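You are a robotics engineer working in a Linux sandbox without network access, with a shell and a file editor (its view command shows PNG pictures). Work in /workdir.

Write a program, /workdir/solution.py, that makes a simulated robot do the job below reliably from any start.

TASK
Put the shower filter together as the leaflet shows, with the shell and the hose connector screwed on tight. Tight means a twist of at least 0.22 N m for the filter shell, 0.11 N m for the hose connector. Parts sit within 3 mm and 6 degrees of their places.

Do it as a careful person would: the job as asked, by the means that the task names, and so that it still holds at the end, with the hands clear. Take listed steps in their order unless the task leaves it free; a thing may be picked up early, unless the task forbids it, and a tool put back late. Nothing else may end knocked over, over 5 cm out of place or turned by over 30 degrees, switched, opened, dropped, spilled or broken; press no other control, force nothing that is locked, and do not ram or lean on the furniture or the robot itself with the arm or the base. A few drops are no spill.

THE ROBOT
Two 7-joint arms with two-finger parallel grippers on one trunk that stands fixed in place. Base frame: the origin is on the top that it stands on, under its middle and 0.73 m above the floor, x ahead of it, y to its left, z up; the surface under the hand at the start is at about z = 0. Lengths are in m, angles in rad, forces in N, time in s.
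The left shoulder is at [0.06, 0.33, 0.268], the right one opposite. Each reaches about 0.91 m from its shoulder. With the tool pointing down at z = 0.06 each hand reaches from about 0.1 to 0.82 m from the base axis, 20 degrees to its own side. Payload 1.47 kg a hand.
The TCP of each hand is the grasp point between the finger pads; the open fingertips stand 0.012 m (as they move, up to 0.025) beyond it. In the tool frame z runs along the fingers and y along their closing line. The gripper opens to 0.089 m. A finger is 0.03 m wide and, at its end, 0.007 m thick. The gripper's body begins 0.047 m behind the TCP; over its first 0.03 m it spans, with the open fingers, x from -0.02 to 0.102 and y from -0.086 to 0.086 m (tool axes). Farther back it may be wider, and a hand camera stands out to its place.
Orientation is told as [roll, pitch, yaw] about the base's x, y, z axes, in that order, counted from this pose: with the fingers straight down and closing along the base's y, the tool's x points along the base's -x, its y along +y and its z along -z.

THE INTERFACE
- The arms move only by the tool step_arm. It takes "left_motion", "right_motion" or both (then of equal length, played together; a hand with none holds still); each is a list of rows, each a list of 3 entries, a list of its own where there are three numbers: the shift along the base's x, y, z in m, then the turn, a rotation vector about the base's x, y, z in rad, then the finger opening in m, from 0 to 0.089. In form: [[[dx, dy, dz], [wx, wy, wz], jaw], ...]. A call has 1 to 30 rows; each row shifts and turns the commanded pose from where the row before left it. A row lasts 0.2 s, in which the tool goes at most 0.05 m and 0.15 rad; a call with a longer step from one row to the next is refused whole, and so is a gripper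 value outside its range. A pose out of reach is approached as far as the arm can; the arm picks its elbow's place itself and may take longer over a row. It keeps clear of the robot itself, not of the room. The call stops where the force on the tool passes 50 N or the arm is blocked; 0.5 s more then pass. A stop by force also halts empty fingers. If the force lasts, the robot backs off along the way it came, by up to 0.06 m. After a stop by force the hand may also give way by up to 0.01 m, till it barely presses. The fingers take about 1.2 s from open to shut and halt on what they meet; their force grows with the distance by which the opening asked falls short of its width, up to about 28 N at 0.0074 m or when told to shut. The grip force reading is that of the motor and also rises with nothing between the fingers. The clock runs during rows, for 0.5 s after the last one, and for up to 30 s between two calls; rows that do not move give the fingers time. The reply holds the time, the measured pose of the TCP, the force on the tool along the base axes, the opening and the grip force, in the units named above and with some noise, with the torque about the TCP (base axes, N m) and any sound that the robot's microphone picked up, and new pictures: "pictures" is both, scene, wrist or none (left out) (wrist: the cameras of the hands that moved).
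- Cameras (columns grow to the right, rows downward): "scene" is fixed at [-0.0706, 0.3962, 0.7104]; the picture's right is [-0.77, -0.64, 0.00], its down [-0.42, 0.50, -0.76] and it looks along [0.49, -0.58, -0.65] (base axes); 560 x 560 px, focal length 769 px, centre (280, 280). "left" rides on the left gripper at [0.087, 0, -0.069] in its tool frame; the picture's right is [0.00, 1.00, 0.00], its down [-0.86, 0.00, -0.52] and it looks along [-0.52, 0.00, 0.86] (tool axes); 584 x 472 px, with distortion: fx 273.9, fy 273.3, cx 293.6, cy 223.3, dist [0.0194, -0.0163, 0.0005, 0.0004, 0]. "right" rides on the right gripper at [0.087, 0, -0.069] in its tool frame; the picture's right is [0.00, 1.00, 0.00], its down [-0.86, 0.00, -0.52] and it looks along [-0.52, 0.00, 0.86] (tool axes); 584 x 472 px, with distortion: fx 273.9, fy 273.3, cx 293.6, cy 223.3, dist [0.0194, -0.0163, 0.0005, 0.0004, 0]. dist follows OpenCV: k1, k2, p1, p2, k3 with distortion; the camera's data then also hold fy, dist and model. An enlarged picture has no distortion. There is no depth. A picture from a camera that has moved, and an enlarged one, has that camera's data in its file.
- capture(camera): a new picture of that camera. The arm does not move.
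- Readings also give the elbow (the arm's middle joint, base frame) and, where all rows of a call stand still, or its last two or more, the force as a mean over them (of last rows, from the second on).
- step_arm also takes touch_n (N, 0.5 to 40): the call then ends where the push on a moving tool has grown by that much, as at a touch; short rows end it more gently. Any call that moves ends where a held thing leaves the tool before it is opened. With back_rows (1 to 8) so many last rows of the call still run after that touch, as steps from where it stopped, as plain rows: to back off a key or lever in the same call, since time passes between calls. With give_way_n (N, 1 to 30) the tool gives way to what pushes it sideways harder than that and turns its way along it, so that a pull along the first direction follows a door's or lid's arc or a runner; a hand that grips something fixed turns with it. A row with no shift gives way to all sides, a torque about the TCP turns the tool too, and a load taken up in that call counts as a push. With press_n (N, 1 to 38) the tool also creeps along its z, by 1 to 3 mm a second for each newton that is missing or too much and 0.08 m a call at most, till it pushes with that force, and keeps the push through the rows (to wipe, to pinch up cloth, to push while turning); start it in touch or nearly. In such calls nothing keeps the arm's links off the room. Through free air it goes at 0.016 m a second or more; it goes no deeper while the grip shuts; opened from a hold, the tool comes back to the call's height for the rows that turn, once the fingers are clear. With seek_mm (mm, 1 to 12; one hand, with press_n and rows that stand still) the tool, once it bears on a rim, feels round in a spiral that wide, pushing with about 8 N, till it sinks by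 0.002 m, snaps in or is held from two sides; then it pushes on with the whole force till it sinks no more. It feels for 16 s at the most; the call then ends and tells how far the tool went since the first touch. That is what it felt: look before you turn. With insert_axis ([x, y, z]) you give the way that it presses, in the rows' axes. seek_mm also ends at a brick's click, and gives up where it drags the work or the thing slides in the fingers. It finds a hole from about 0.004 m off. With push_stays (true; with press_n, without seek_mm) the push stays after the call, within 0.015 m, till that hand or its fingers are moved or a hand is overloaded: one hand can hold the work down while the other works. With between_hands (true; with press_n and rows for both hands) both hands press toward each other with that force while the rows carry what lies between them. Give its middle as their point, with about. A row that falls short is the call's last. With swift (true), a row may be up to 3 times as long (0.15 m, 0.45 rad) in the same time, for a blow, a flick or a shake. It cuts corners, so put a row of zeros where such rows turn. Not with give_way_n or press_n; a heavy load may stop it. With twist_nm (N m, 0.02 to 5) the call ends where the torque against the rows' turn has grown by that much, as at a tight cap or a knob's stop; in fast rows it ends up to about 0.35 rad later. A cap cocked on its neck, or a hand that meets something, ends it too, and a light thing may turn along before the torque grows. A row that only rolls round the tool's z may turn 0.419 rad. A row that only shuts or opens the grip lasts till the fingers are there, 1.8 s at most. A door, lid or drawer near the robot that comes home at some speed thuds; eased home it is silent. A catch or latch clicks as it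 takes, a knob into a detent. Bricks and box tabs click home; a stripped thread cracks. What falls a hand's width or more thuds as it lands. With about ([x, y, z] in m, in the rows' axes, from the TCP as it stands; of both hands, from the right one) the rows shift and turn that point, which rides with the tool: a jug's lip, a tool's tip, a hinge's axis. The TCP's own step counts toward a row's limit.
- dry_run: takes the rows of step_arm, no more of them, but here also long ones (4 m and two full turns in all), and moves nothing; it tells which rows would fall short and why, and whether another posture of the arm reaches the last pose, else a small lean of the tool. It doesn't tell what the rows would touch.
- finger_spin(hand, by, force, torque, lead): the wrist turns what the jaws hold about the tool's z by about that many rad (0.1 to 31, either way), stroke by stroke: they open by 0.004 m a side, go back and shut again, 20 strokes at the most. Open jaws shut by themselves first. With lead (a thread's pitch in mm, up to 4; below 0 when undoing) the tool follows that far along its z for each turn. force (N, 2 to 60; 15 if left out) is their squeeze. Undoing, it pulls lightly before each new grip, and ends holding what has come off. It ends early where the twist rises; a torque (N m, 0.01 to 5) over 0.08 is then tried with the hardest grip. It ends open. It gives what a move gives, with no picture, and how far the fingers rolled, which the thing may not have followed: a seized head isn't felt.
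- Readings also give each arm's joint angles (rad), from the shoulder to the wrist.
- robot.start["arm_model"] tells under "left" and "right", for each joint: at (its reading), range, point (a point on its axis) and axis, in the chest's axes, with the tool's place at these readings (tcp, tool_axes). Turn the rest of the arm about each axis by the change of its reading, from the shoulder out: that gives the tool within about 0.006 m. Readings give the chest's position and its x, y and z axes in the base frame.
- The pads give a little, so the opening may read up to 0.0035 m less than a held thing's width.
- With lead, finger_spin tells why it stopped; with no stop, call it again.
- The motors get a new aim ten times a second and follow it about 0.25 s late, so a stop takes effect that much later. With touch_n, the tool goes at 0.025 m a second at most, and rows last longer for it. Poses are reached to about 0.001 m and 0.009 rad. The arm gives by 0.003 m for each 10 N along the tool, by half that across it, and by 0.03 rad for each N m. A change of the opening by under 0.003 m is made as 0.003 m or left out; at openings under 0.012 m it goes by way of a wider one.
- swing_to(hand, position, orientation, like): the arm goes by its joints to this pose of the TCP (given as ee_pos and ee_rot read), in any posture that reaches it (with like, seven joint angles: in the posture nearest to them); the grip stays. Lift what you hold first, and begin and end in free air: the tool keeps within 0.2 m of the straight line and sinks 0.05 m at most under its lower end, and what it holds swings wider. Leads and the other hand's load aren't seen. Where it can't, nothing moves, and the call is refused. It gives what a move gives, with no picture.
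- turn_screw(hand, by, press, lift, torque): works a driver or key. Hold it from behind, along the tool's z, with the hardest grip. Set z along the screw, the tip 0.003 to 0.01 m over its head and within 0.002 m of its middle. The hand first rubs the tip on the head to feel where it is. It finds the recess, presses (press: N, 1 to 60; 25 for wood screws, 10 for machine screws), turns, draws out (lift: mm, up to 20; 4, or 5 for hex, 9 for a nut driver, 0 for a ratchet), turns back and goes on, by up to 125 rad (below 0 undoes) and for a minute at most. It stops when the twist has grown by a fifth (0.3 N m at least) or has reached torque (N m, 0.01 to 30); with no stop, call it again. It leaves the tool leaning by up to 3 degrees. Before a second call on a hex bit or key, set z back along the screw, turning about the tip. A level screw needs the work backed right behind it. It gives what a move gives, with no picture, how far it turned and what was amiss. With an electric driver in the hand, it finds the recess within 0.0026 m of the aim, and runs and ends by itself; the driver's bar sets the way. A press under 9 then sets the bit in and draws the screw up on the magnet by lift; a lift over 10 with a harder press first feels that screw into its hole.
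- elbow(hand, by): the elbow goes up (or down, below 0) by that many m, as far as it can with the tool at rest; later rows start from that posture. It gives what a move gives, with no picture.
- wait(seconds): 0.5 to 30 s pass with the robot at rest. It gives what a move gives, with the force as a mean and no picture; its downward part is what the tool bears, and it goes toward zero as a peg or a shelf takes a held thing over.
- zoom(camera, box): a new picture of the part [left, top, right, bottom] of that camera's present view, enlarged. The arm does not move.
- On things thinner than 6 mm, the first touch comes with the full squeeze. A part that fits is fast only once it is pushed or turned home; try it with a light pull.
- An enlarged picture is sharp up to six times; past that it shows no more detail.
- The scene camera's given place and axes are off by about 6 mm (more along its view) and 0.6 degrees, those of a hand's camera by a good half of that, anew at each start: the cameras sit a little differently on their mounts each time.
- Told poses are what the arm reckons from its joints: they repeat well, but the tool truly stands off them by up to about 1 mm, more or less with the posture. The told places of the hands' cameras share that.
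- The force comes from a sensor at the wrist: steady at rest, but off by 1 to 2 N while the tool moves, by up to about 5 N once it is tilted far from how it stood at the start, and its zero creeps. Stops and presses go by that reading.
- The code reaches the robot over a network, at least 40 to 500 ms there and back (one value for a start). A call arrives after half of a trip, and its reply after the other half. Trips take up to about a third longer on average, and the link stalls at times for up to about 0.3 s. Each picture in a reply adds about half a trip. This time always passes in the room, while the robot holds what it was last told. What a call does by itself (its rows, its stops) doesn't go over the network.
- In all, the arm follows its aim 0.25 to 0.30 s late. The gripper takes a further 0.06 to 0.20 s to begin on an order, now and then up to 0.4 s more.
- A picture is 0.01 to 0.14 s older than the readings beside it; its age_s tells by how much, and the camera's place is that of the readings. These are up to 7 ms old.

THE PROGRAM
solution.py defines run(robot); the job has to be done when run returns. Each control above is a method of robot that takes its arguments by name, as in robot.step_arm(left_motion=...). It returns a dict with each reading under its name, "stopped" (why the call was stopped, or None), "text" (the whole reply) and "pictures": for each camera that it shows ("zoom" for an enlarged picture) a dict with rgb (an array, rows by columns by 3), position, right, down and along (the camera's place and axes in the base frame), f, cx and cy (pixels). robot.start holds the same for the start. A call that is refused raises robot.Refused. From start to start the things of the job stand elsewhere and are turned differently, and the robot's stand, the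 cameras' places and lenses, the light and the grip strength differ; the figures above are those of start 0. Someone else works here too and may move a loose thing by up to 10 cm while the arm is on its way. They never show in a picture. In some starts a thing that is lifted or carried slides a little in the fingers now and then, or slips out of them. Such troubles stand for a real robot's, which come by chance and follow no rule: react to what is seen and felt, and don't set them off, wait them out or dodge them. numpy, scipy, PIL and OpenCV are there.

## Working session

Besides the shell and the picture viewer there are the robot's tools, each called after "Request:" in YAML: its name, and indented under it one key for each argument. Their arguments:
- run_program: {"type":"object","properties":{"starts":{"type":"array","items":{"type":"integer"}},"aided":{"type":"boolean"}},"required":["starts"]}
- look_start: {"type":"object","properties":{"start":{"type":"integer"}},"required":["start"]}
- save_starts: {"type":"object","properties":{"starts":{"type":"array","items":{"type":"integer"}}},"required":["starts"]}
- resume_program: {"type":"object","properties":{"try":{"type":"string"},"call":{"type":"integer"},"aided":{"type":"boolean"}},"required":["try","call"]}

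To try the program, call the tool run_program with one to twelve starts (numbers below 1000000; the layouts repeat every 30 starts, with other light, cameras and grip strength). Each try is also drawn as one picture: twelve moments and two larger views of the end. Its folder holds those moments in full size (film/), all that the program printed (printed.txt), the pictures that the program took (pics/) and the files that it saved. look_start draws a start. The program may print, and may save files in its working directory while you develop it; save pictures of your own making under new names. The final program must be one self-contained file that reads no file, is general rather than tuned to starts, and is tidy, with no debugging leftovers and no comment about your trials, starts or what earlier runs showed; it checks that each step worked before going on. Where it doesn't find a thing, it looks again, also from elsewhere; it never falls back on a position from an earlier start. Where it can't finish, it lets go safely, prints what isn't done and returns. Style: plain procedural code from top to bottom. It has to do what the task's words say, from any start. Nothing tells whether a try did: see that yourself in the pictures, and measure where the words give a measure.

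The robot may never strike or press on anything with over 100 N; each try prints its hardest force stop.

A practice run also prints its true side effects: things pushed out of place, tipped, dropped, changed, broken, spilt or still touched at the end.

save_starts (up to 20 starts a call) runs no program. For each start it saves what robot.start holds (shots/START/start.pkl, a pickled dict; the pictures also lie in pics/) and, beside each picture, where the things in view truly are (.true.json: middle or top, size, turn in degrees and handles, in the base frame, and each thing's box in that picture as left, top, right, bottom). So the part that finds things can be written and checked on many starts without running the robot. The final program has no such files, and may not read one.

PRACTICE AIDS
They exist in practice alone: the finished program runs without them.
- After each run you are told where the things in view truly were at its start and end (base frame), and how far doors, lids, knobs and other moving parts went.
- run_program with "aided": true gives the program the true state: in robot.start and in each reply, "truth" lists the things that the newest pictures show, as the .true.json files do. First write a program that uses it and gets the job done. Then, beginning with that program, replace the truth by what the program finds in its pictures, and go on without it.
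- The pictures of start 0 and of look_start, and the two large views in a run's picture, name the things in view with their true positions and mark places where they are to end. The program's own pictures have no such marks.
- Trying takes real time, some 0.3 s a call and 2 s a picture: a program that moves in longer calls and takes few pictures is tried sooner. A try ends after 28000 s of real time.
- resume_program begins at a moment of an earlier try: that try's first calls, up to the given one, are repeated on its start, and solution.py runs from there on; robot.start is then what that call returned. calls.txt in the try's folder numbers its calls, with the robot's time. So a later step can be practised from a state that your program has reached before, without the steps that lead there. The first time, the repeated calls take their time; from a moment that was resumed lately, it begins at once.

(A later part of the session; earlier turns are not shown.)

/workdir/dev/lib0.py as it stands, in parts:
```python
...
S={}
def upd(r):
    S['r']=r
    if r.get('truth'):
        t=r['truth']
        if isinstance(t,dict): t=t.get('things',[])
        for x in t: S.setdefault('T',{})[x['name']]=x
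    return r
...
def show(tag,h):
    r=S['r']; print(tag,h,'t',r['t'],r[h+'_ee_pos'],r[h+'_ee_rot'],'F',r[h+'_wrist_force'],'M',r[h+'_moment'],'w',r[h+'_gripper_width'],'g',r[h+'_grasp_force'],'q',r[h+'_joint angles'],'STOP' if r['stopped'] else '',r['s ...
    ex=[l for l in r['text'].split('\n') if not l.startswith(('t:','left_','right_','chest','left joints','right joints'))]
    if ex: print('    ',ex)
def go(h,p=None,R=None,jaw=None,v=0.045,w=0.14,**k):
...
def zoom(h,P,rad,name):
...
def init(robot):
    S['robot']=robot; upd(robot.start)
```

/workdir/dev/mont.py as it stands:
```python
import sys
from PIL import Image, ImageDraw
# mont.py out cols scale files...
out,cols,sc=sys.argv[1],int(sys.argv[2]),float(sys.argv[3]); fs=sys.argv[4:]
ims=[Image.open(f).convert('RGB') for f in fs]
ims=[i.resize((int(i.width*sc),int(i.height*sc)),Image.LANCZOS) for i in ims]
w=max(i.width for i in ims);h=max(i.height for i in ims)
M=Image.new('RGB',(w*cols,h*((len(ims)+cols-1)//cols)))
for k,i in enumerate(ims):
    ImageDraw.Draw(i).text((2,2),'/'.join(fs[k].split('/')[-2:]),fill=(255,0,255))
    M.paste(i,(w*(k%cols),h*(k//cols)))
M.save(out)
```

Request:
run_program:
  starts: [1]
  aided: true

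```text
start 1: the program ran to its end; ended at 179 s after 115 calls; force stops 0; side effects: none; picture: runs/004_start1/film.png
truly, at the start (base frame, m): filter cup middle [0.286, -0.003, 0.038], turned 12.0 degrees; strainer middle [0.137, 0.036, 0.035], turned -12.0 degrees; pleated cartridge middle [0.322, 0.176, 0.039], turned -94.0 degrees; sealing ring middle [0.203, -0.106, 0.02], turned -94.0 degrees; filter shell middle [0.362, -0.111, 0.045], turned 50.0 degrees; hose connector middle [0.357, 0.102, 0.028], turned 127.0 degrees; shower filter leaflet middle [0.551, 0.086, 0.133], turned -91.0 degrees; teal work board middle [0.267, 0.015, 0.009], turned -94.0 degrees; face cloth middle [0.412, 0.543, 0.018], its own corners [[0.47, 0.545, 0.003], [0.446, 0.441, 0.018], [0.392, 0.421, 0.029], [0.469, 0.659, 0.003]], 29% lying open
truly, at the end (base frame, m): filter cup middle [0.286, -0.003, 0.038], turned 11.0 degrees; strainer middle [0.138, 0.037, 0.035], turned -12.0 degrees; pleated cartridge middle [0.322, 0.177, 0.039], turned -94.0 degrees; sealing ring middle [0.203, -0.107, 0.02], turned -95.0 degrees; filter shell middle [0.362, -0.112, 0.045], turned 67.0 degrees; hose connector middle [0.351, 0.1, 0.028], turned 127.0 degrees; teal work board middle [0.267, 0.015, 0.009], turned -94.0 degrees; shower filter leaflet middle [0.551, 0.086, 0.133], turned -91.0 degrees
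, 0.1, 0.0] M [-0.01, 0.0, 0.0] w 0.0572 g 0.0 q [2.227, -1.34, -0.948, 2.69, -0.918, 1.606, -1.278]  
     ['heard: thud']
go right t 163.8 [0.28, -0.0995, 0.2143] [-0.007, 0.002, 1.571] F [-0.4, 0.1, 0.2] M [-0.01, -0.07, 0.0] w 0.0572 g 0.1 q [2.454, -1.573, -0.955, 2.431, -1.086, 1.963, -2.873]  
go left t 164.7 [0.2737, 0.1478, 0.2804] [-0.017, -0.56, -1.527] F [-0.2, 0.2, -0.2] M [-0.06, -0.02, 0.01] w 0.0888 g 0.1 q [2.075, -2.018, -0.707, 2.656, -1.007, 1.791, -3.06]  
     ['left hand out of reach, approached as far as the arm can: row 1 (row 1: joint 2, 7 at its end (1 is at the shoulder); short by 0.025 m and 0.105 rad)']
{'name': 'sealing ring', 'centre': [0.203, -0.108, 0.02], 'size': [0.059, 0.059, 0.006], 'yaw': -95.0, 'tilt': 0, 'foot_top_z': [0.017, 0.023]}
go right t 166.8 [0.2789, -0.1043, 0.2091] [0.0, -0.471, 1.565] F [-0.5, 0.4, 1.2] M [-0.15, -0.06, -0.04] w 0.0572 g 0.1 q [2.094, -2.018, -0.981, 2.728, -1.253, 1.74, -3.06]  
     ['right hand out of reach, approached as far as the arm can: row 4 (row 4: joint 2, 7 at its end (1 is at the shoulder); short by 0.003 m and 0.07 rad)']
{'name': 'sealing ring', 'centre': [0.203, -0.108, 0.02], 'size': [0.059, 0.059, 0.006], 'yaw': -95.0, 'tilt': 0, 'foot_top_z': [0.017, 0.023]}
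go right t 168.8 [0.2797, -0.0996, 0.2141] [-0.002, -0.003, 1.569] F [-0.3, -0.2, 0.1] M [0.03, -0.05, 0.0] w 0.0572 g 0.0 q [2.407, -1.518, -0.969, 2.44, -1.059, 1.899, -2.902]  
go left t 169.8 [0.2736, 0.1492, 0.2815] [-0.016, -0.56, -1.527] F [-0.2, 0.2, 0.1] M [-0.03, -0.02, 0.01] w 0.0888 g 0.0 q [2.073, -2.018, -0.702, 2.655, -1.002, 1.792, -3.061]  
     ['left hand out of reach, approached as far as the arm can: row 1 (row 1: joint 2, 7 at its end (1 is at the shoulder); short by 0.038 m and 0.087 rad)']
go right t 172.9 [0.2033, -0.1051, 0.1793] [0.0, -0.002, 0.001] F [-0.2, -0.2, 0.1] M [0.03, -0.04, 0.01] w 0.0572 g 0.0 q [2.178, -1.257, -0.939, 2.691, -0.876, 1.538, -1.325]  
go right t 175.3 [0.203, -0.107, 0.0357] [-0.004, 0.0, 0.005] F [0.0, -1.8, 3.8] M [-0.14, -0.07, 0.02] w 0.058 g 1.6 q [2.224, -1.178, -1.478, 2.843, -1.363, 1.227, -1.241]  
grip right t 177.1 [0.2031, -0.1061, 0.0353] [-0.004, 0.0, 0.005] F [-0.4, -0.1, 0.1] M [0.0, -0.06, 0.01] w 0.0796 g 0.0 q [2.227, -1.178, -1.482, 2.841, -1.365, 1.225, -1.237]  
go right t 178.9 [0.2026, -0.1068, 0.1801] [0.007, 0.004, -0.005] F [0.1, -0.3, -0.2] M [0.02, -0.01, 0.0] w 0.0796 g 0.1 q [2.171, -1.274, -0.935, 2.697, -0.876, 1.543, -1.319]
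```

```bash
cd /workdir/runs/004_start1; grep -A1 -E "^grip" printed.txt | grep -v "^go\|^--" | cut -c1-150 ; grep -B3 thud printed.txt | cut -c1-150; ls *.png | tr '\n' ' '; python3 ../../dev/mont.py /tmp/a.png 2 0.8 leaf?.png; python3 -c "
from PIL import Image
Image.open('/tmp/a.png').rotate(180).save('/tmp/a.png')";  python3 ../../dev/mont.py /tmp/b.png 4 0.6 g*.png *_side.png
```

```text
grip right t 14.6 [0.2798, -0.0997, 0.1507] [0.0, 0.0, 1.569] F [0.0, -0.1, 0.1] M [0.02, 0.0, 0.0] w 0.0888 g 0.1 q [2.157, -1.204, -1.15, 2.585, -1.
grip right t 17.6 [0.2798, -0.1, 0.1495] [0.0, 0.0, 1.569] F [-0.1, -0.1, 0.0] M [0.03, -0.02, 0.01] w 0.06 g 0.1 q [2.157, -1.204, -1.154, 2.587, -1.
grip right t 20.8 [0.2798, -0.1, 0.1504] [0.0, 0.0, 1.569] F [-0.2, 0.0, 0.0] M [0.0, -0.04, 0.0] w 0.03 g 0.0 q [2.157, -1.204, -1.152, 2.585, -1.03,
grip right t 24.0 [0.2797, -0.1001, 0.1494] [0.0, 0.0, 1.58] F [0.1, -0.2, 0.1] M [0.03, 0.0, 0.01] w 0.0 g 20.8 q [2.164, -1.218, -1.155, 2.585, -1.0
grip right t 32.9 [0.286, -0.0042, 0.0683] [0.002, -0.002, 0.0] F [-0.6, -1.1, 0.6] M [0.02, -0.04, 0.01] w 0.058 g 25.9 q [2.608, -0.71, -1.644, 2.43
grip right t 50.4 [0.2856, -0.0029, 0.0698] [0.0, 0.002, 0.0] F [-0.1, -0.3, 0.2] M [0.05, -0.01, 0.0] w 0.0796 g 0.1 q [2.613, -1.173, -1.534, 2.389,
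grip right t 56.8 [0.361, -0.1097, 0.0747] [0.0, -0.003, 0.002] F [-0.1, -0.5, 0.4] M [0.06, -0.03, 0.0] w 0.0592 g 25.5 q [2.21, -1.3, -1.464, 2.468,
grip right t 76.5 [0.3632, -0.112, 0.0912] [-0.005, -0.007, 0.0] F [-0.2, -0.1, 0.2] M [0.01, -0.04, 0.0] w 0.08 g 0.0 q [2.211, -1.346, -1.405, 2.454
grip right t 83.6 [0.3313, 0.1208, 0.163] [0.129, -0.005, -0.005] F [-1.0, -37.4, 3.2] M [4.34, -0.08, 0.35] w 0.0 g 15.5 q [2.913, -1.009, -1.553, 1.
grip right t 100.6 [0.3086, 0.1123, 0.1932] [0.011, -0.037, 0.37] F [-2.1, -2.6, 0.4] M [0.24, -0.18, 0.03] w 0.08 g 0.1 q [2.988, -1.091, -1.422, 1.9
grip right t 109.2 [0.137, 0.0372, 0.0653] [0.006, 0.003, 1.573] F [-0.1, -0.1, 0.0] M [0.02, -0.03, 0.0] w 0.0116 g 26.1 q [2.957, -1.328, -1.491, 2.
grip right t 124.1 [0.1379, 0.0371, 0.0663] [0.001, -0.007, 1.576] F [-0.2, -0.1, 0.3] M [0.01, -0.04, 0.0] w 0.08 g 0.1 q [2.946, -1.325, -1.487, 2.4
grip right t 133.7 [0.3822, 0.0975, 0.051] [-0.053, 0.112, -0.087] F [0.8, -0.5, 2.4] M [0.01, -0.02, 0.0] w 0.0 g 19.9 q [3.035, -1.239, -1.749, 1.76
grip right t 152.1 [0.3567, 0.1033, 0.0691] [0.005, -0.002, 0.004] F [-0.2, -0.1, 0.2] M [0.0, -0.04, 0.0] w 0.08 g 0.1 q [2.99, -1.229, -1.667, 1.913
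grip right t 159.1 [0.2032, -0.1063, 0.0344] [-0.007, 0.005, 0.005] F [-0.2, -0.2, 0.2] M [0.02, -0.04, 0.0] w 0.0576 g 0.8 q [2.243, -1.295, -1.497, 
grip right t 177.1 [0.2031, -0.1061, 0.0353] [-0.004, 0.0, 0.005] F [-0.4, -0.1, 0.1] M [0.0, -0.06, 0.01] w 0.0796 g 0.0 q [2.227, -1.178, -1.482, 2.
go right t 157.5 [0.2032, -0.1063, 0.0341] [-0.007, 0.005, 0.005] F [-0.3, -0.3, 0.3] M [0.03, -0.05, 0.0] w 0.08 g 0.1 q [2.244, -1.295, -1.499, 2.83
grip right t 159.1 [0.2032, -0.1063, 0.0344] [-0.007, 0.005, 0.005] F [-0.2, -0.2, 0.2] M [0.02, -0.04, 0.0] w 0.0576 g 0.8 q [2.243, -1.295, -1.497, 
go right t 160.6 [0.2029, -0.1062, 0.1807] [0.009, -0.003, 0.0] F [0.1, 0.1, 0.0] M [-0.01, 0.0, 0.0] w 0.0572 g 0.0 q [2.227, -1.34, -0.948, 2.69, -0
     ['heard: thud']
cartridge_side.png cartridge_under.png connector_side.png connector_under.png cup_side.png cup_under.png film.png g0.png g30.png g60.png g89.png gside.png leaf1.png leaf2.png leaf3.png leaf4.png ring_side.png ring_under.png shell_side.png shell_under.png strainer_side.png strainer_under.png 
```

View /tmp/a.png

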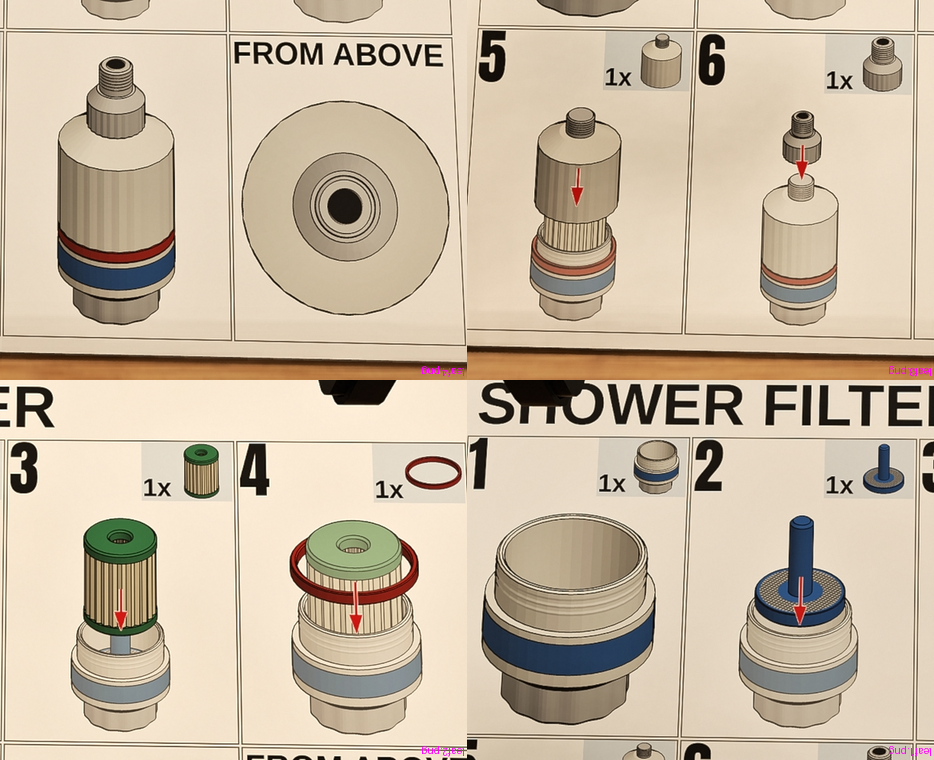

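View /tmp/b.png

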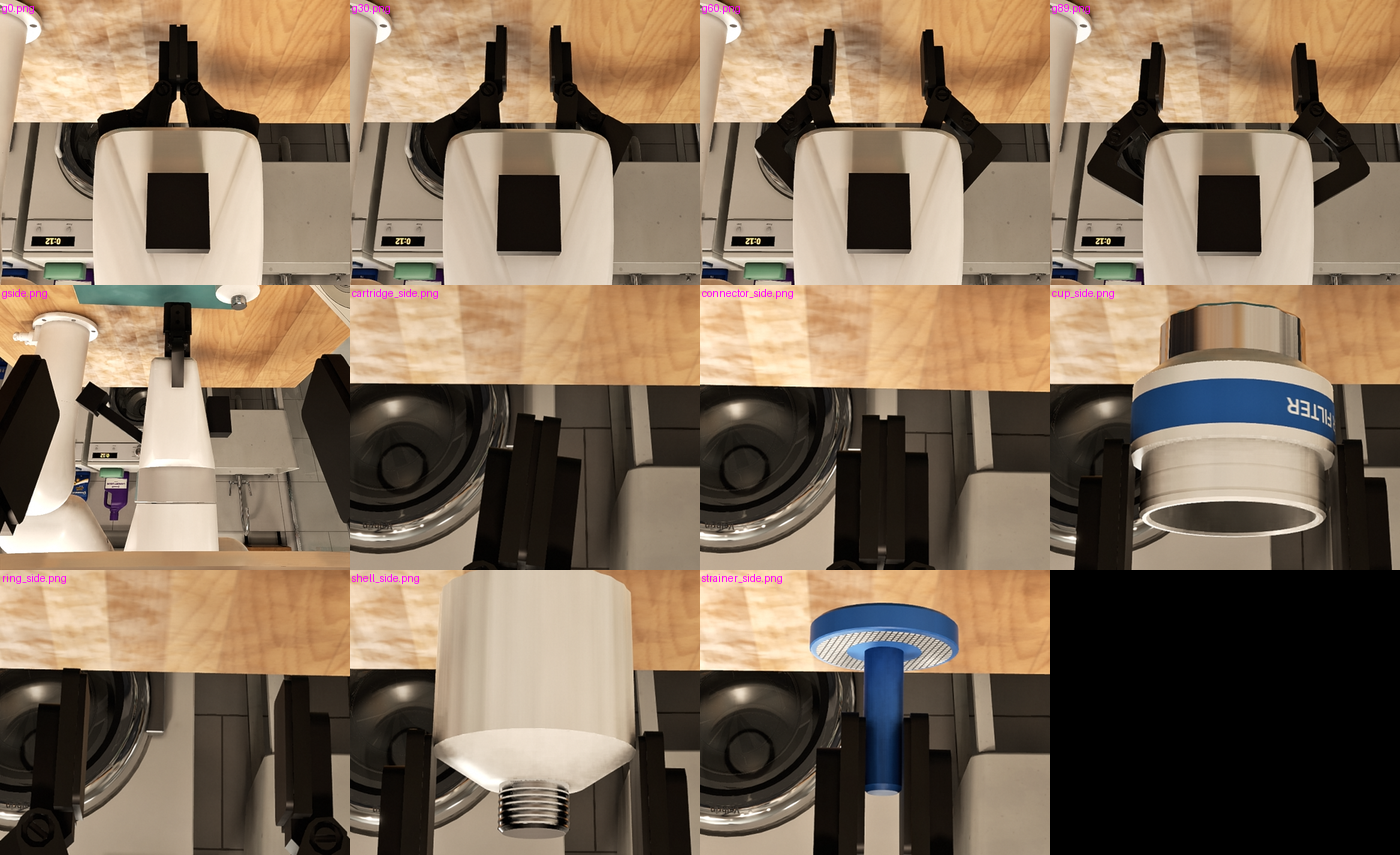

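```bash
cd /workdir; cat > dev/kin.py <<'E'
import numpy as np, pickle
from scipy.spatial.transform import Rotation as Rot
R0=np.diag([-1.,1.,-1.])
def rpy(r,p,y): return Rot.from_euler('xyz',[r,p,y]).as_matrix()@R0
def axes(z,x):
    z=np.array(z,float);z/=np.linalg.norm(z);x=np.array(x,float);x-=z*(x@z);x/=np.linalg.norm(x)
    return np.stack([x,np.cross(z,x),z],1)
AM={}
def load_model(st):
    for h in ('left','right'):
        m={k:np.array(v,float) for k,v in st['arm_model'][h].items()}
        c=np.array(st['chest position']); m['point']+=c; m['tcp']+=c
        m['axis']/=np.linalg.norm(m['axis'],axis=1)[:,None]
        m['R']=Rot.from_matrix(m['tool_axes'].T).as_matrix(); AM[h]=m
def rod(a,t):
    K=np.array([[0,-a[2],a[1]],[a[2],0,-a[0]],[-a[1],a[0],0]]); return np.eye(3)+np.sin(t)*K+(1-np.cos(t))*K@K
def fk(h,q):
    m=AM[h];R=np.eye(3);t=np.zeros(3);P=[];A=[]
    for i in range(7):
        P.append(R@m['point'][i]+t);A.append(R@m['axis'][i])
        Ri=rod(m['axis'][i],q[i]-m['at'][i]); t=t+R@(m['point'][i]-Ri@m['point'][i]); R=R@Ri
    p=R@m['tcp']+t;P=np.array(P);A=np.array(A)
    return p,R@m['R'],np.vstack([np.cross(A,p-P).T,A.T]),P
def ik(h,p,R,q,n=60,clip=True,ref=None):
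    q=np.array(q,float);m=AM[h]
    for i in range(n):
        pc,Rc,J,_=fk(h,q); e=np.r_[p-pc,Rot.from_matrix(R@Rc.T).as_rotvec()]
        if np.abs(e).max()<1e-4 and ref is None: break
        Jp=J.T@np.linalg.inv(J@J.T+1e-4*np.eye(6))
        dq=Jp@e
        if ref is not None and i<n-5: dq+=0.3*(np.eye(7)-Jp@J)@(ref-q)
        dq*=min(1,0.3/(np.abs(dq).max()+1e-9)); q+=dq
        if clip: q=np.clip(q,m['range'][:,0],m['range'][:,1])
    return q,np.abs(e).max()
E
cat > /tmp/t.py <<'E'
import sys,re; sys.path.insert(0,'dev')
from kin import *
np.set_printoptions(precision=2,suppress=True,linewidth=160)
load_model(pickle.load(open('shots/1/start.pkl','rb')))
print(AM['left']['at'],AM['right']['at'])
for h in AM: print(fk(h,np.zeros(7))[3].round(3).tolist(),fk(h,np.zeros(7))[0],fk(h,np.zeros(7))[1].round(2).tolist())
Q={h:AM[h]['at'] for h in AM}
for l in list(open('runs/004_start1/printed.txt'))[:40]:
    m=re.match(r'(\w+) (left|right) t \S+ (\[.*?\]) (\[.*?\]).* q (\[.*?\])',l)
    if not m: continue
    h=m[2];p=np.array(eval(m[3]));R=rpy(*eval(m[4]));q=np.array(eval(m[5]))
    p0,Rc,_,_=fk(h,Q[h]); qq=Q[h]; rv=Rot.from_matrix(R@Rc.T).as_rotvec()
    for s in np.linspace(0,1,20): qq,e=ik(h,p0+(p-p0)*s,Rot.from_rotvec(rv*s).as_matrix()@Rc,qq)
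    if np.abs(q-Q[h]).max()>.1: print(h,(fk(h,q)[0]-p)*1000,q,qq-q); 
    Q[h]=q
rng=np.random.default_rng(0)
for tilt in (15,):
  for az in (-120,-90,-60):
    t=np.radians(tilt);a=np.radians(az)
    R=axes([np.cos(a)*np.cos(t),np.sin(a)*np.cos(t),-np.sin(t)],[0,0,1]); out=[]
    for k in range(150):
        r=AM['left']['range']; q,e=ik('left',np.array([0.28,-0.05,0.04]),R,rng.uniform(r[:,0],r[:,1]),ref=r.mean(1)*.5+.5*rng.uniform(r[:,0],r[:,1]))
        P=fk('left',q)[3]
        if e<1e-3 and P[3,2]>0.25: out.append((min((q-r[:,0]).min(),(r[:,1]-q).min()),q,P[3],P[5]))
    out.sort(key=lambda o:-o[0]); print(tilt,az,len(out))
    for o in out[:30:5]: print('  ',round(o[0],2),*o[1:])
E
python3 /tmp/t.py
```

```text
[ 1.34 -0.37 -0.93  2.11 -0.31  1.28 -2.61] [ 1.43 -0.47 -0.87  2.15 -0.36  1.33 -2.43]
[[0.06, 0.33, 0.268], [0.06, 0.33, 0.268], [0.06, 0.33, 0.561], [0.112, 0.33, 0.561], [0.035, 0.33, 0.903], [0.035, 0.33, 0.903], [-0.041, 0.33, 1.0]] [-0.04  0.33  1.15] [[-1.0, 0.0, 0.0], [-0.0, -1.0, -0.0], [0.0, -0.0, 1.0]]
[[0.06, -0.33, 0.268], [0.06, -0.33, 0.268], [0.06, -0.33, 0.561], [0.113, -0.33, 0.561], [0.035, -0.33, 0.903], [0.035, -0.33, 0.903], [-0.041, -0.33, 1.0]] [-0.04 -0.33  1.15] [[-1.0, 0.0, -0.0], [-0.0, -1.0, -0.0], [-0.0, -0.0, 1.0]]
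right [0.04 0.02 0.35] [ 0.89 -1.21 -0.68  2.49 -0.63  1.72 -2.65] [ 0.01 -0.01 -0.   -0.   -0.    0.01  0.01]
left [-0.11 -0.17  0.48] [ 1.22 -0.65 -0.23  2.46 -0.73  1.08 -1.85] [-0.  0.  0. -0.  0.  0. -0.]
left [ 0.02  0.   -0.11] [ 2.19 -1.51 -0.67  2.36 -0.81  2.1  -3.06] [ 0.01 -0.01  0.   -0.   -0.    0.01  0.01]
left [ 0.16  0.4  -0.4 ] [ 2.16 -2.02 -0.67  2.61 -1.02  1.93 -3.06] [ 0.01 -0.    0.   -0.   -0.    0.    0.  ]
right [ 0.16 -0.13  0.25] [ 2.16 -1.2  -1.16  2.58 -1.03  1.47 -3.06] [ 0.01 -0.01 -0.   -0.   -0.01  0.01  0.01]
right [-0.4  -0.42 -0.42] [ 2.04 -0.92 -1.19  2.65 -0.94  1.17 -1.61] [-0.  0.  0. -0.  0. -0. -0.]
right [-0.03 -0.3  -0.29] [ 2.43 -0.74 -1.32  2.35 -0.79  1.16 -1.56] [ 0. -0. -0. -0. -0.  0.  0.]
right [0.08 0.41 0.06] [ 2.61 -0.71 -1.65  2.43 -0.96  0.92 -1.49] [-0.   -0.01  0.   -0.   -0.    0.01  0.  ]
right [-0.01 -0.02 -0.11] [ 2.39 -0.74 -1.25  2.33 -0.76  1.21 -1.57] [-0.  0.  0. -0.  0. -0. -0.]
right [-0.58 -0.12 -0.19] [ 2.25 -1.25 -0.96  2.43 -0.9   1.69 -3.04] [ 0. -0. -0. -0. -0.  0.  0.]
right [ 0.28 -0.28 -0.13] [ 2.1  -2.01 -0.94  2.71 -1.22  1.76 -3.06] [ 0.01 -0.01  0.01 -0.   -0.01  0.01  0.01]
right [-0.21 -0.35 -0.28] [ 2.42 -1.49 -0.93  2.4  -1.02  1.92 -2.9 ] [ 0.02 -0.02  0.   -0.   -0.01  0.02  0.01]
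right [-0.26  0.01 -0.02] [ 2.56 -1.11 -1.25  2.29 -1.02  1.49 -1.38] [ 0.   -0.01  0.   -0.   -0.01  0.01  0.  ]
right [-0.13  0.57  0.3 ] [ 2.61 -1.17 -1.53  2.39 -1.26  1.31 -1.32] [-0.    0.01 -0.    0.    0.01 -0.01 -0.  ]
right [ 0.82 -0.25 -0.02] [ 2.56 -1.12 -1.25  2.29 -1.02  1.5  -1.38] [ 0. -0.  0.  0.  0. -0.  0.]
right [-0.35  0.11  0.  ] [ 2.2  -1.26 -1.23  2.38 -1.11  1.57 -1.65] [ 0. -0. -0. -0.  0.  0. -0.]
right [ 0.53 -0.28 -0.07] [ 2.21 -1.3  -1.46  2.47 -1.32  1.43 -1.61] [ 0.   -0.01  0.   -0.   -0.    0.01  0.  ]
right [-0.66 -0.   -0.56] [ 2.2  -1.25 -1.18  2.36 -1.07  1.6  -1.66] [-0.    0.01  0.   -0.    0.   -0.   -0.  ]
right [-0.71  0.09 -0.32] [ 2.39 -1.45 -0.94  2.41 -1.    1.88 -2.92] [-0. -0. -0. -0. -0.  0. -0.]
15 -120 38
   0.79 [-0.13  1.22  0.57  1.93 -2.18 -0.87  0.34] [0.35 0.34 0.33] [0.43 0.16 0.03]
   0.67 [ 0.02  1.15  0.41  1.95 -2.01 -0.99  0.23] [0.35 0.3  0.34] [0.42 0.16 0.03]
   0.58 [ 2.47 -1.25 -2.03  2.43  0.48  0.44 -2.32] [0.31 0.47 0.34] [0.34 0.17 0.15]
   0.53 [-0.81  1.53  1.1   2.45 -0.24  0.4  -1.8 ] [0.3  0.51 0.26] [0.33 0.19 0.12]
   0.36 [ 0.4   1.06  0.03  1.99 -1.71 -1.3   0.1 ] [0.32 0.22 0.36] [0.42 0.17 0.03]
   0.2 [-1.85 -0.77  2.35  2.33  1.77  1.79 -2.86] [0.16 0.12 0.45] [0.37 0.15 0.17]
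15 -90 34
   0.63 [ 2.39 -1.4  -1.97  2.46  2.23  0.19  2.32] [0.31 0.49 0.3 ] [0.34 0.17 0.15]
   0.57 [-0.3   1.23  0.61  2.59 -1.07 -0.87 -0.79] [0.35 0.39 0.33] [0.23 0.2  0.05]
   0.51 [ 2.36 -1.51 -1.98  2.42  2.38  0.1   2.09] [0.3  0.5  0.26] [0.35 0.18 0.14]
   0.49 [ 2.52 -1.47 -2.35  2.67 -0.85 -0.57 -1.2 ] [0.32 0.47 0.26] [0.21 0.2  0.08]
   0.43 [-0.65  1.14  1.12  2.53  2.09  0.41  2.63] [0.31 0.46 0.37] [0.32 0.17 0.17]
   0.23 [ 0.44  1.    0.09  2.49 -1.   -1.43 -0.35] [0.31 0.21 0.38] [0.25 0.21 0.03]
15 -60 15
   0.35 [-0.74  1.45  0.97  2.72  2.7   0.95  1.81] [0.31 0.5  0.27] [0.23 0.19 0.12]
   0.3 [-0.51 -1.15  2.15  2.75 -2.75  1.09 -2.12] [-0.16  0.15  0.36] [0.11 0.12 0.14]
   0.02 [ 0.05  1.47  0.77  2.65 -0.37 -1.64 -1.09] [0.35 0.28 0.26] [0.1  0.13 0.07]
```

```bash
cd /workdir; cat > dev/lib1.py <<'E'
def joints(h): return np.array(S['r'][h+'_joint angles'])
def posture(h,p,R):
    m=AM[h]; d=np.array(p)-m['point'][0]; az=np.arctan2(d[1],d[0])*m['axis'][0][2]
    best=None
    for q7 in (-2,0,2):
        ref=np.array([az,0,0,2.0,0,1.1,q7]); q,e=ik(h,np.array(p,float),R,ref)
        for k in range(3):
            ref=q.copy(); ref[2]=0; ref[4]=0; q,e=ik(h,np.array(p,float),R,q,ref=ref,n=20)
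        c=e*1e3+abs(q[6])*.2+abs(q[2])
        if best is None or c<best[0]: best=(c,q)
    return best[1]
def swing(h,p,R,q=None):
    if q is None: q=posture(h,p,R)
    upd(S['robot'].swing_to(hand=h,position=[float(x) for x in p],orientation=Rot.from_matrix(R@R0).as_euler('xyz').tolist(),like=[float(x) for x in q])); show('swing',h); print('   wanted',np.round(q,3).tolist())
def grip(h,j,n=2):
    S[h+'jaw']=j
    upd(S['robot'].step_arm(**{h+'_motion':[[[0,0,0],[0,0,0],j]]*n})); show('grip',h)
def step(h,d=(0,0,0),w=(0,0,0),n=1,tag='step',**k):
    r=upd(S['robot'].step_arm(**{h+'_motion':[[[float(x)/n for x in d],[float(x)/n for x in w],S.get(h+'jaw',0.089)]]*n},**k)); show(tag,h); return r
def truth(*names):
    for c in ('scene',S.get('h','right')):
        r=S['robot'].capture(camera=c)
        for x in (r['truth'] if isinstance(r['truth'],list) else r['truth']['things']): S['T'][x['name']]=x
    for n in names: print('   TRUE',n,{k:v for k,v in S['T'][n].items() if k in('centre','yaw','tilt')})
def C(n): return np.array(S['T'][n]['centre'])
def park(h):
    s=1 if h=='left' else -1
    swing(h,[0.3,0.45*s,0.25],rpy(0,0,s*1.57))
E
sed -i "s/,'q',r\[h+'_joint angles'\]/,np.round(r[h+'_joint angles'],2).tolist() if tag=='swing' else ''/" dev/lib0.py
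cat dev/lib0.py dev/kin.py dev/lib1.py - > solution.py <<'E'
def run(robot):
    init(robot); load_model(robot.start)
    park('left'); h='right'; R=rpy(0,0,-1.57)
    cup=C('filter cup')
    swing(h,[0.25,0,0.2],R)
    for i in range(4): step(h,[0.0003,0,0])
    for i in range(4): step(h,[-0.0003,0,0])
    for i in range(3): go(h,[0.25,0,0.2],R)
    for n,dz,j,up in [('strainer',0.032,0.04,0.135),('pleated cartridge',0.033,0.07,0.16)]:
        c=C(n)
        go(h,[c[0],c[1],0.16],R,jaw=j)
        go(h,c+[0,0,dz],R,v=0.02)
        grip(h,0)
        go(h,[c[0],c[1],up],R)
        go(h,[cup[0],cup[1],up],R)
        go(h,[cup[0],cup[1],up],R)
        zoom(h,cup+[0,0,0.04],0.06,n[:4]+'_over')
        truth(n)
        step(h,[0,0,-0.08],n=16,touch_n=3)
        truth(n,'filter cup')
        step(h,n=8,press_n=8)
        truth(n,'filter cup')
        grip(h,j)
        go(h,[cup[0],cup[1],up],R)
        truth(n,'filter cup')
        zoom(h,cup+[0,0,0.02],0.06,n[:4]+'_in')
    n='sealing ring';c=C(n); R=rpy(0,0,-0.07)
    go(h,[c[0],c[1],0.16],R,jaw=0.07)
    go(h,c+[0,0,0.013],R,v=0.02)
    for j in (0.061,0.058,0.055,0.052,0.049,0.046):
        grip(h,j); zoom(h,c,0.045,'ring%d'%(j*1000))
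    grip(h,0.07)
E
```

```text
(no output)
```

Request:
run_program:
  starts: [1]
  aided: true

```text
start 1: the program ran to its end; ended at 80 s after 68 calls; force stops 0; side effects: none; picture: runs/005_start1/film.png
truly, at the start (base frame, m): filter cup middle [0.286, -0.003, 0.038], turned 12.0 degrees; strainer middle [0.137, 0.036, 0.035], turned -12.0 degrees; pleated cartridge middle [0.322, 0.176, 0.039], turned -94.0 degrees; sealing ring middle [0.203, -0.106, 0.02], turned -94.0 degrees; filter shell middle [0.362, -0.111, 0.045], turned 50.0 degrees; hose connector middle [0.357, 0.102, 0.028], turned 127.0 degrees; shower filter leaflet middle [0.551, 0.086, 0.133], turned -91.0 degrees; teal work board middle [0.267, 0.015, 0.009], turned -94.0 degrees; face cloth middle [0.412, 0.543, 0.018], its own corners [[0.47, 0.545, 0.003], [0.446, 0.441, 0.018], [0.392, 0.421, 0.029], [0.469, 0.659, 0.003]], 29% lying open
truly, at the end (base frame, m): filter cup middle [0.287, -0.002, 0.038], turned 12.0 degrees; pleated cartridge middle [0.287, -0.002, 0.071], turned -94.0 degrees; sealing ring middle [0.203, -0.107, 0.02], turned -94.0 degrees; filter shell middle [0.362, -0.111, 0.045], turned 50.0 degrees; hose connector middle [0.357, 0.102, 0.028], turned 128.0 degrees; teal work board middle [0.267, 0.015, 0.009], turned -94.0 degrees; face cloth middle [0.412, 0.543, 0.018], its own corners [[0.47, 0.545, 0.003], [0.446, 0.441, 0.018], [0.392, 0.421, 0.029], [0.469, 0.659, 0.003]], 29% lying open; shower filter leaflet middle [0.551, 0.086, 0.133], turned -91.0 degrees
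7, -0.003, 0.127], 'yaw': -94.0, 'tilt': 1}
step right t 53.8 [0.2865, -0.0032, 0.1048] [-0.002, 0.002, -1.571] F [-0.2, -0.4, 0.9] M [0.02, 0.0, 0.0] w 0.044 g 25.4  STOP stopped in row 13 (right hand): the force on the tool changed by as much as was asked; the commanded pose now lies on the row's line, as far along as the tool got
     ["stopped in row 13 (right hand): the force on the tool changed by as much as was asked; the commanded pose now lies on the row's line, as far along as the tool got"]
   TRUE pleated cartridge {'centre': [0.287, -0.003, 0.071], 'yaw': -94.0, 'tilt': 1}
   TRUE filter cup {'centre': [0.287, -0.002, 0.038], 'yaw': 12.0, 'tilt': 0}
step right t 56.9 [0.2873, -0.0015, 0.1045] [0.002, 0.002, -1.569] F [-1.1, -1.2, 8.2] M [0.0, 0.14, 0.02] w 0.044 g 25.5   
   TRUE pleated cartridge {'centre': [0.288, -0.002, 0.071], 'yaw': -94.0, 'tilt': 1}
   TRUE filter cup {'centre': [0.287, -0.002, 0.038], 'yaw': 12.0, 'tilt': 0}
grip right t 59.6 [0.2872, -0.0015, 0.1048] [0.0, 0.002, -1.569] F [-0.2, 0.1, 0.2] M [-0.02, -0.02, 0.0] w 0.0704 g 0.0   
go right t 60.7 [0.285, -0.0041, 0.1557] [-0.004, -0.004, -1.571] F [0.0, 0.0, -0.2] M [0.01, -0.02, 0.0] w 0.0704 g 0.0   
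   TRUE pleated cartridge {'centre': [0.287, -0.002, 0.071], 'yaw': -94.0, 'tilt': 0}
   TRUE filter cup {'centre': [0.287, -0.002, 0.038], 'yaw': 12.0, 'tilt': 0}
go right t 64.9 [0.2021, -0.1061, 0.1597] [0.002, -0.003, -0.066] F [-0.1, 0.1, 0.2] M [-0.02, -0.02, 0.0] w 0.0704 g 0.0   
go right t 67.0 [0.2031, -0.1062, 0.0338] [-0.002, -0.002, -0.07] F [-0.1, -0.2, 0.2] M [0.03, -0.02, 0.0] w 0.0704 g 0.2   
grip right t 68.5 [0.2032, -0.1065, 0.0333] [0.002, 0.002, -0.075] F [-0.2, -0.2, 0.1] M [0.03, -0.03, 0.0] w 0.0612 g 0.0   
grip right t 70.2 [0.2031, -0.1065, 0.0333] [0.002, 0.002, -0.075] F [-0.3, -0.2, 0.2] M [0.03, -0.05, 0.0] w 0.0588 g 0.9   
grip right t 72.1 [0.2031, -0.1065, 0.0333] [0.002, 0.002, -0.075] F [-0.2, -0.2, 0.2] M [0.03, -0.03, 0.0] w 0.054 g 0.7   
grip right t 74.0 [0.2031, -0.1065, 0.0332] [0.002, 0.002, -0.075] F [-0.2, -0.2, 0.2] M [0.02, -0.04, 0.0] w 0.0512 g 0.6   
grip right t 76.0 [0.2031, -0.1066, 0.0333] [0.002, 0.002, -0.075] F [-0.2, -0.1, 0.1] M [0.02, -0.04, 0.0] w 0.0484 g 1.1   
grip right t 78.0 [0.2032, -0.1065, 0.0337] [0.002, 0.002, -0.075] F [-0.1, -0.7, 0.9] M [0.01, -0.05, 0.0] w 0.046 g 0.2   
grip right t 80.0 [0.2032, -0.1067, 0.0336] [0.0, 0.002, -0.075] F [-0.2, -0.3, 0.2] M [0.04, -0.03, 0.0] w 0.0696 g 0.1
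```

```bash
cd /workdir/runs/005*; cut -c1-260 printed.txt | sed 's/right t //'; python3 ../../dev/mont.py /tmp/a.png 4 0.6 *_over.png *_in.png ring{61,55,52,46}.png
```

```text
swing left t 2.9 [0.2998, 0.4501, 0.25] [-0.002, -0.004, 1.567] F [0.0, 0.2, 0.1] M [-0.02, -0.01, 0.0] w 0.0888 g 0.1 [-0.42, -0.74, -0.03, 2.6, -0.02, 1.28, -2.01]  
   wanted [-0.463, -0.736, -0.0, 2.597, -0.0, 1.281, -2.035]
swing 6.0 [0.2491, 0.0004, 0.2] [0.002, 0.0, -1.569] F [0.1, 0.1, 0.0] M [-0.01, 0.01, 0.0] w 0.0888 g 0.0 [1.03, -0.26, 0.02, 2.4, 0.0, 1.0, -0.52]  
   wanted [1.05, -0.265, -0.002, 2.4, -0.001, 1.007, -0.523]
step 6.9 [0.2507, -0.0005, 0.2001] [0.002, 0.002, -1.567] F [0.1, 0.0, -0.3] M [0.01, 0.01, 0.0] w 0.0888 g 0.1   
step 7.8 [0.2505, -0.0005, 0.2001] [0.002, 0.0, -1.567] F [0.0, 0.0, -0.2] M [0.0, 0.0, 0.0] w 0.0888 g 0.1   
step 8.8 [0.2505, -0.0005, 0.2001] [0.002, 0.0, -1.567] F [0.1, 0.1, -0.2] M [-0.01, 0.01, 0.0] w 0.0888 g 0.0   
step 9.7 [0.2505, -0.0005, 0.2001] [0.002, 0.0, -1.567] F [0.0, 0.1, -0.2] M [-0.01, 0.0, 0.0] w 0.0888 g 0.1   
step 10.6 [0.2505, -0.0005, 0.2001] [0.002, 0.0, -1.567] F [0.1, 0.0, -0.2] M [0.0, 0.0, 0.0] w 0.0888 g 0.1   
step 11.6 [0.2505, -0.0005, 0.2001] [0.002, 0.0, -1.567] F [0.0, 0.0, -0.2] M [0.0, 0.0, 0.0] w 0.0888 g 0.1   
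step 12.6 [0.2505, -0.0005, 0.2001] [0.002, 0.0, -1.567] F [0.1, 0.0, -0.2] M [0.0, 0.01, 0.0] w 0.0888 g 0.0   
step 13.5 [0.2497, 0.0003, 0.2001] [0.002, 0.0, -1.567] F [0.0, -0.1, 0.0] M [0.02, 0.0, 0.01] w 0.0888 g 0.1   
go 14.4 [0.2508, -0.0005, 0.2] [0.002, 0.001, -1.576] F [0.0, -0.1, 0.0] M [0.01, 0.0, 0.0] w 0.0888 g 0.1   
go 15.4 [0.2496, 0.0004, 0.1999] [0.002, 0.0, -1.566] F [0.1, -0.1, 0.0] M [0.02, 0.02, 0.0] w 0.0888 g 0.1   
go 16.4 [0.2504, -0.0002, 0.1998] [-0.005, -0.002, -1.574] F [-0.3, -0.1, 0.2] M [0.0, -0.05, 0.0] w 0.0888 g 0.0   
go 18.5 [0.1374, 0.0365, 0.1611] [-0.002, 0.003, -1.568] F [-0.1, 0.0, 0.0] M [0.0, -0.03, 0.0] w 0.0396 g 0.0   
go 20.2 [0.1363, 0.0356, 0.0667] [-0.002, 0.002, -1.568] F [-0.1, 0.0, 0.2] M [-0.01, -0.01, 0.01] w 0.0396 g 0.0   
grip 22.1 [0.1364, 0.0355, 0.0661] [-0.002, 0.002, -1.568] F [-0.2, 0.0, 0.1] M [0.0, -0.04, 0.01] w 0.0116 g 26.0   
go 23.3 [0.1371, 0.0355, 0.1355] [0.005, -0.003, -1.568] F [0.0, -0.3, 0.1] M [0.04, 0.0, 0.0] w 0.0116 g 25.5   
go 25.6 [0.2846, -0.0018, 0.1347] [-0.002, 0.0, -1.571] F [-0.3, -0.2, -0.2] M [0.02, -0.05, 0.0] w 0.0116 g 26.1   
go 26.5 [0.2866, -0.0029, 0.1358] [-0.002, 0.0, -1.572] F [-0.1, -0.1, -0.1] M [0.02, -0.02, 0.0] w 0.0116 g 26.1   
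   TRUE strainer {'centre': [0.286, -0.002, 0.104], 'yaw': -12.0, 'tilt': 0}
step 30.6 [0.2865, -0.0024, 0.09] [-0.002, 0.0, -1.571] F [-0.5, -0.4, 1.2] M [0.03, -0.06, 0.01] w 0.0116 g 26.0  STOP stopped in row 11 (right hand): the force on the tool changed by as much as was asked; the commanded pose now lies on the row's line
     ["stopped in row 11 (right hand): the force on the tool changed by as much as was asked; the commanded pose now lies on the row's line, as far along as the tool got"]
   TRUE strainer {'centre': [0.286, -0.001, 0.059], 'yaw': -12.0, 'tilt': 0}
   TRUE filter cup {'centre': [0.286, -0.002, 0.038], 'yaw': 12.0, 'tilt': 0}
step 33.7 [0.2866, -0.0024, 0.0898] [-0.001, 0.004, -1.571] F [-1.4, -1.8, 8.1] M [0.0, 0.0, 0.02] w 0.0116 g 25.2   
   TRUE strainer {'centre': [0.287, -0.001, 0.059], 'yaw': -12.0, 'tilt': 0}
   TRUE filter cup {'centre': [0.287, -0.002, 0.038], 'yaw': 12.0, 'tilt': 0}
grip 37.3 [0.2874, -0.0022, 0.0899] [-0.001, 0.002, -1.571] F [-0.9, 0.6, 2.4] M [0.05, -0.02, 0.01] w 0.0396 g 0.0   
go 38.5 [0.285, -0.005, 0.1308] [-0.001, 0.002, -1.573] F [-0.3, 0.0, -0.1] M [0.01, -0.04, 0.0] w 0.0396 g 0.0   
   TRUE strainer {'centre': [0.287, -0.001, 0.059], 'yaw': -12.0, 'tilt': 0}
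   TRUE filter cup {'centre': [0.287, -0.002, 0.038], 'yaw': 12.0, 'tilt': 0}
go 41.5 [0.3225, 0.1767, 0.1589] [0.004, -0.008, -1.573] F [-0.3, -0.3, -0.1] M [0.04, -0.05, 0.01] w 0.0696 g 0.1   
go 43.3 [0.3219, 0.1765, 0.073] [-0.004, 0.0, -1.562] F [-0.1, -0.2, 0.4] M [0.03, -0.03, 0.0] w 0.0696 g 0.0   
grip 45.2 [0.322, 0.1763, 0.0727] [-0.002, 0.0, -1.562] F [-0.1, -0.2, 0.3] M [0.02, -0.01, 0.0] w 0.044 g 25.3   
go 46.5 [0.3217, 0.1757, 0.1608] [0.0, 0.002, -1.571] F [-0.2, -0.1, -0.5] M [0.01, -0.03, 0.0] w 0.044 g 25.0   
go 48.3 [0.2862, -0.0032, 0.1588] [0.0, 0.005, -1.571] F [-0.3, 0.0, -0.3] M [0.0, -0.05, 0.0] w 0.044 g 25.5   
go 49.2 [0.2864, -0.0027, 0.1603] [0.0, 0.003, -1.571] F [-0.2, -0.3, -0.6] M [0.03, -0.04, 0.0] w 0.044 g 24.9   
   TRUE pleated cartridge {'centre': [0.287, -0.003, 0.127], 'yaw': -94.0, 'tilt': 1}
step 53.8 [0.2865, -0.0032, 0.1048] [-0.002, 0.002, -1.571] F [-0.2, -0.4, 0.9] M [0.02, 0.0, 0.0] w 0.044 g 25.4  STOP stopped in row 13 (right hand): the force on the tool changed by as much as was asked; the commanded pose now lies on the row's line
     ["stopped in row 13 (right hand): the force on the tool changed by as much as was asked; the commanded pose now lies on the row's line, as far along as the tool got"]
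   TRUE pleated cartridge {'centre': [0.287, -0.003, 0.071], 'yaw': -94.0, 'tilt': 1}
   TRUE filter cup {'centre': [0.287, -0.002, 0.038], 'yaw': 12.0, 'tilt': 0}
step 56.9 [0.2873, -0.0015, 0.1045] [0.002, 0.002, -1.569] F [-1.1, -1.2, 8.2] M [0.0, 0.14, 0.02] w 0.044 g 25.5   
   TRUE pleated cartridge {'centre': [0.288, -0.002, 0.071], 'yaw': -94.0, 'tilt': 1}
   TRUE filter cup {'centre': [0.287, -0.002, 0.038], 'yaw': 12.0, 'tilt': 0}
grip 59.6 [0.2872, -0.0015, 0.1048] [0.0, 0.002, -1.569] F [-0.2, 0.1, 0.2] M [-0.02, -0.02, 0.0] w 0.0704 g 0.0   
go 60.7 [0.285, -0.0041, 0.1557] [-0.004, -0.004, -1.571] F [0.0, 0.0, -0.2] M [0.01, -0.02, 0.0] w 0.0704 g 0.0   
   TRUE pleated cartridge {'centre': [0.287, -0.002, 0.071], 'yaw': -94.0, 'tilt': 0}
   TRUE filter cup {'centre': [0.287, -0.002, 0.038], 'yaw': 12.0, 'tilt': 0}
go 64.9 [0.2021, -0.1061, 0.1597] [0.002, -0.003, -0.066] F [-0.1, 0.1, 0.2] M [-0.02, -0.02, 0.0] w 0.0704 g 0.0   
go 67.0 [0.2031, -0.1062, 0.0338] [-0.002, -0.002, -0.07] F [-0.1, -0.2, 0.2] M [0.03, -0.02, 0.0] w 0.0704 g 0.2   
grip 68.5 [0.2032, -0.1065, 0.0333] [0.002, 0.002, -0.075] F [-0.2, -0.2, 0.1] M [0.03, -0.03, 0.0] w 0.0612 g 0.0   
grip 70.2 [0.2031, -0.1065, 0.0333] [0.002, 0.002, -0.075] F [-0.3, -0.2, 0.2] M [0.03, -0.05, 0.0] w 0.0588 g 0.9   
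grip 72.1 [0.2031, -0.1065, 0.0333] [0.002, 0.002, -0.075] F [-0.2, -0.2, 0.2] M [0.03, -0.03, 0.0] w 0.054 g 0.7   
grip 74.0 [0.2031, -0.1065, 0.0332] [0.002, 0.002, -0.075] F [-0.2, -0.2, 0.2] M [0.02, -0.04, 0.0] w 0.0512 g 0.6   
grip 76.0 [0.2031, -0.1066, 0.0333] [0.002, 0.002, -0.075] F [-0.2, -0.1, 0.1] M [0.02, -0.04, 0.0] w 0.0484 g 1.1   
grip 78.0 [0.2032, -0.1065, 0.0337] [0.002, 0.002, -0.075] F [-0.1, -0.7, 0.9] M [0.01, -0.05, 0.0] w 0.046 g 0.2   
grip 80.0 [0.2032, -0.1067, 0.0336] [0.0, 0.002, -0.075] F [-0.2, -0.3, 0.2] M [0.04, -0.03, 0.0] w 0.0696 g 0.1   
```

View /tmp/a.png

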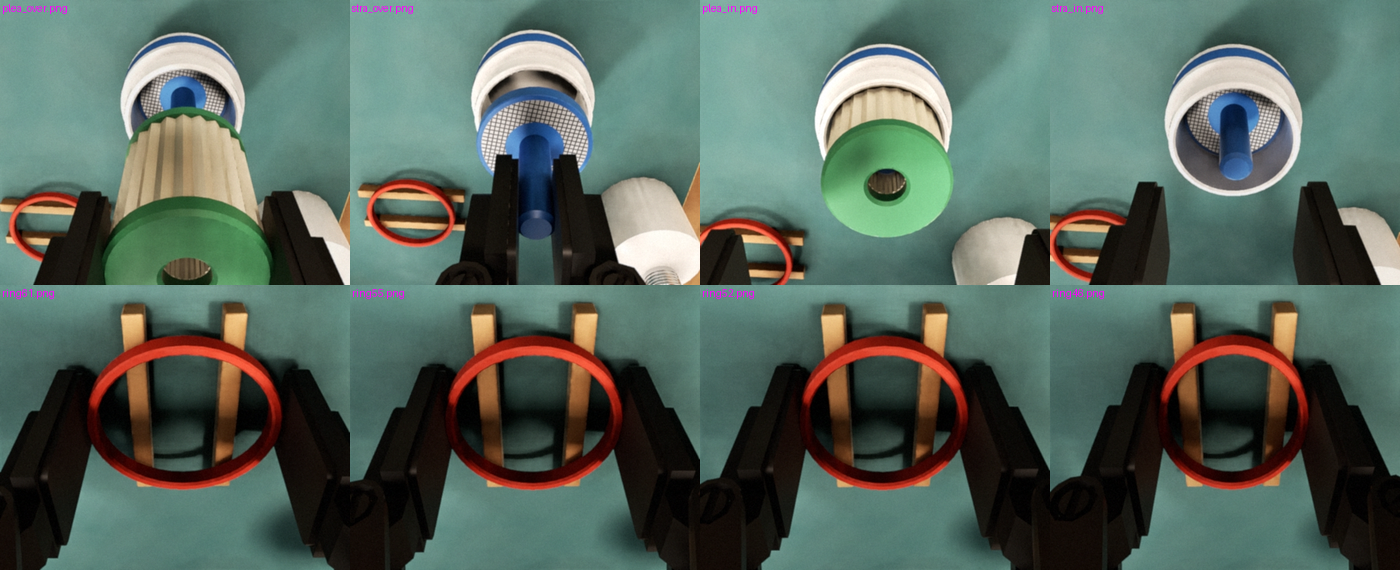

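```bash
cd /workdir; tail -3 runs/005*/calls.txt | cut -c1-200; cat >> dev/lib0.py <<'E'
import builtins
def print(*a):
    with open('log.txt','a') as f: builtins.print(*a,file=f)
def show(tag,h):
    r=S['r']; f=lambda v,k=1,n=1:' '.join('%.*f'%(n,x*k) for x in v)
    ex=[l[:230] for l in r['text'].split('\n') if not l.startswith(('t:','left_','right_','chest','left joints','right joints'))]
    ex=[e.split('; the commanded pose')[0].replace('the force on the tool changed by as much as was asked','TOUCH') for e in ex]
    print(tag,h[0],'%.0f'%r['t'],'|',f(r[h+'_ee_pos'],1000),'|',f(r[h+'_ee_rot'],1,2),'|F',f(r[h+'_wrist_force']),'|Mz',r[h+'_moment'][2],'w%.1f g%.0f'%(r[h+'_gripper_width']*1000,r[h+'_grasp_force']),*ex)
E
sed -i "s/; print('   wanted'.*$//; s/print('   TRUE',n,.*$/print('   TRUE',n,*[S['T'][n][k] for k in('centre','yaw','tilt')])/" dev/lib1.py
cat dev/lib0.py dev/kin.py dev/lib1.py - > solution.py <<'E'
def run(robot):
    init(robot); print(robot.start.keys()); S['T']={}
    h='right'; S['rightjaw']=0.07
    R=rpy(0,0,-0.07); n='sealing ring'
    cup=np.array([0.287,-0.002,0.038])
    go(h,[0.203,-0.107,0.035],R)
    grip(h,0.055)
    go(h,[0.203,-0.107,0.13],R,v=0.01); truth(n)
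    go(h,[cup[0]-.0005,cup[1]-.0005,0.13],R,v=0.01); truth(n)
    zoom(h,cup+[0,0,0.06],0.05,'r0')
    step(h,[0,0,-0.06],n=12,touch_n=1.5); truth(n,'filter cup')
    zoom(h,cup+[0,0,0.04],0.05,'r1')
    grip(h,0.066); truth(n)
    zoom(h,cup+[0,0,0.04],0.05,'r2')
    go(h,[cup[0],cup[1],0.16],R); truth(n,'filter cup')
    zoom(h,cup+[0,0,0.03],0.05,'r3')
E
```

```text
66 78.0 s step_arm
67 78.2 s zoom
68 80.0 s step_arm
```

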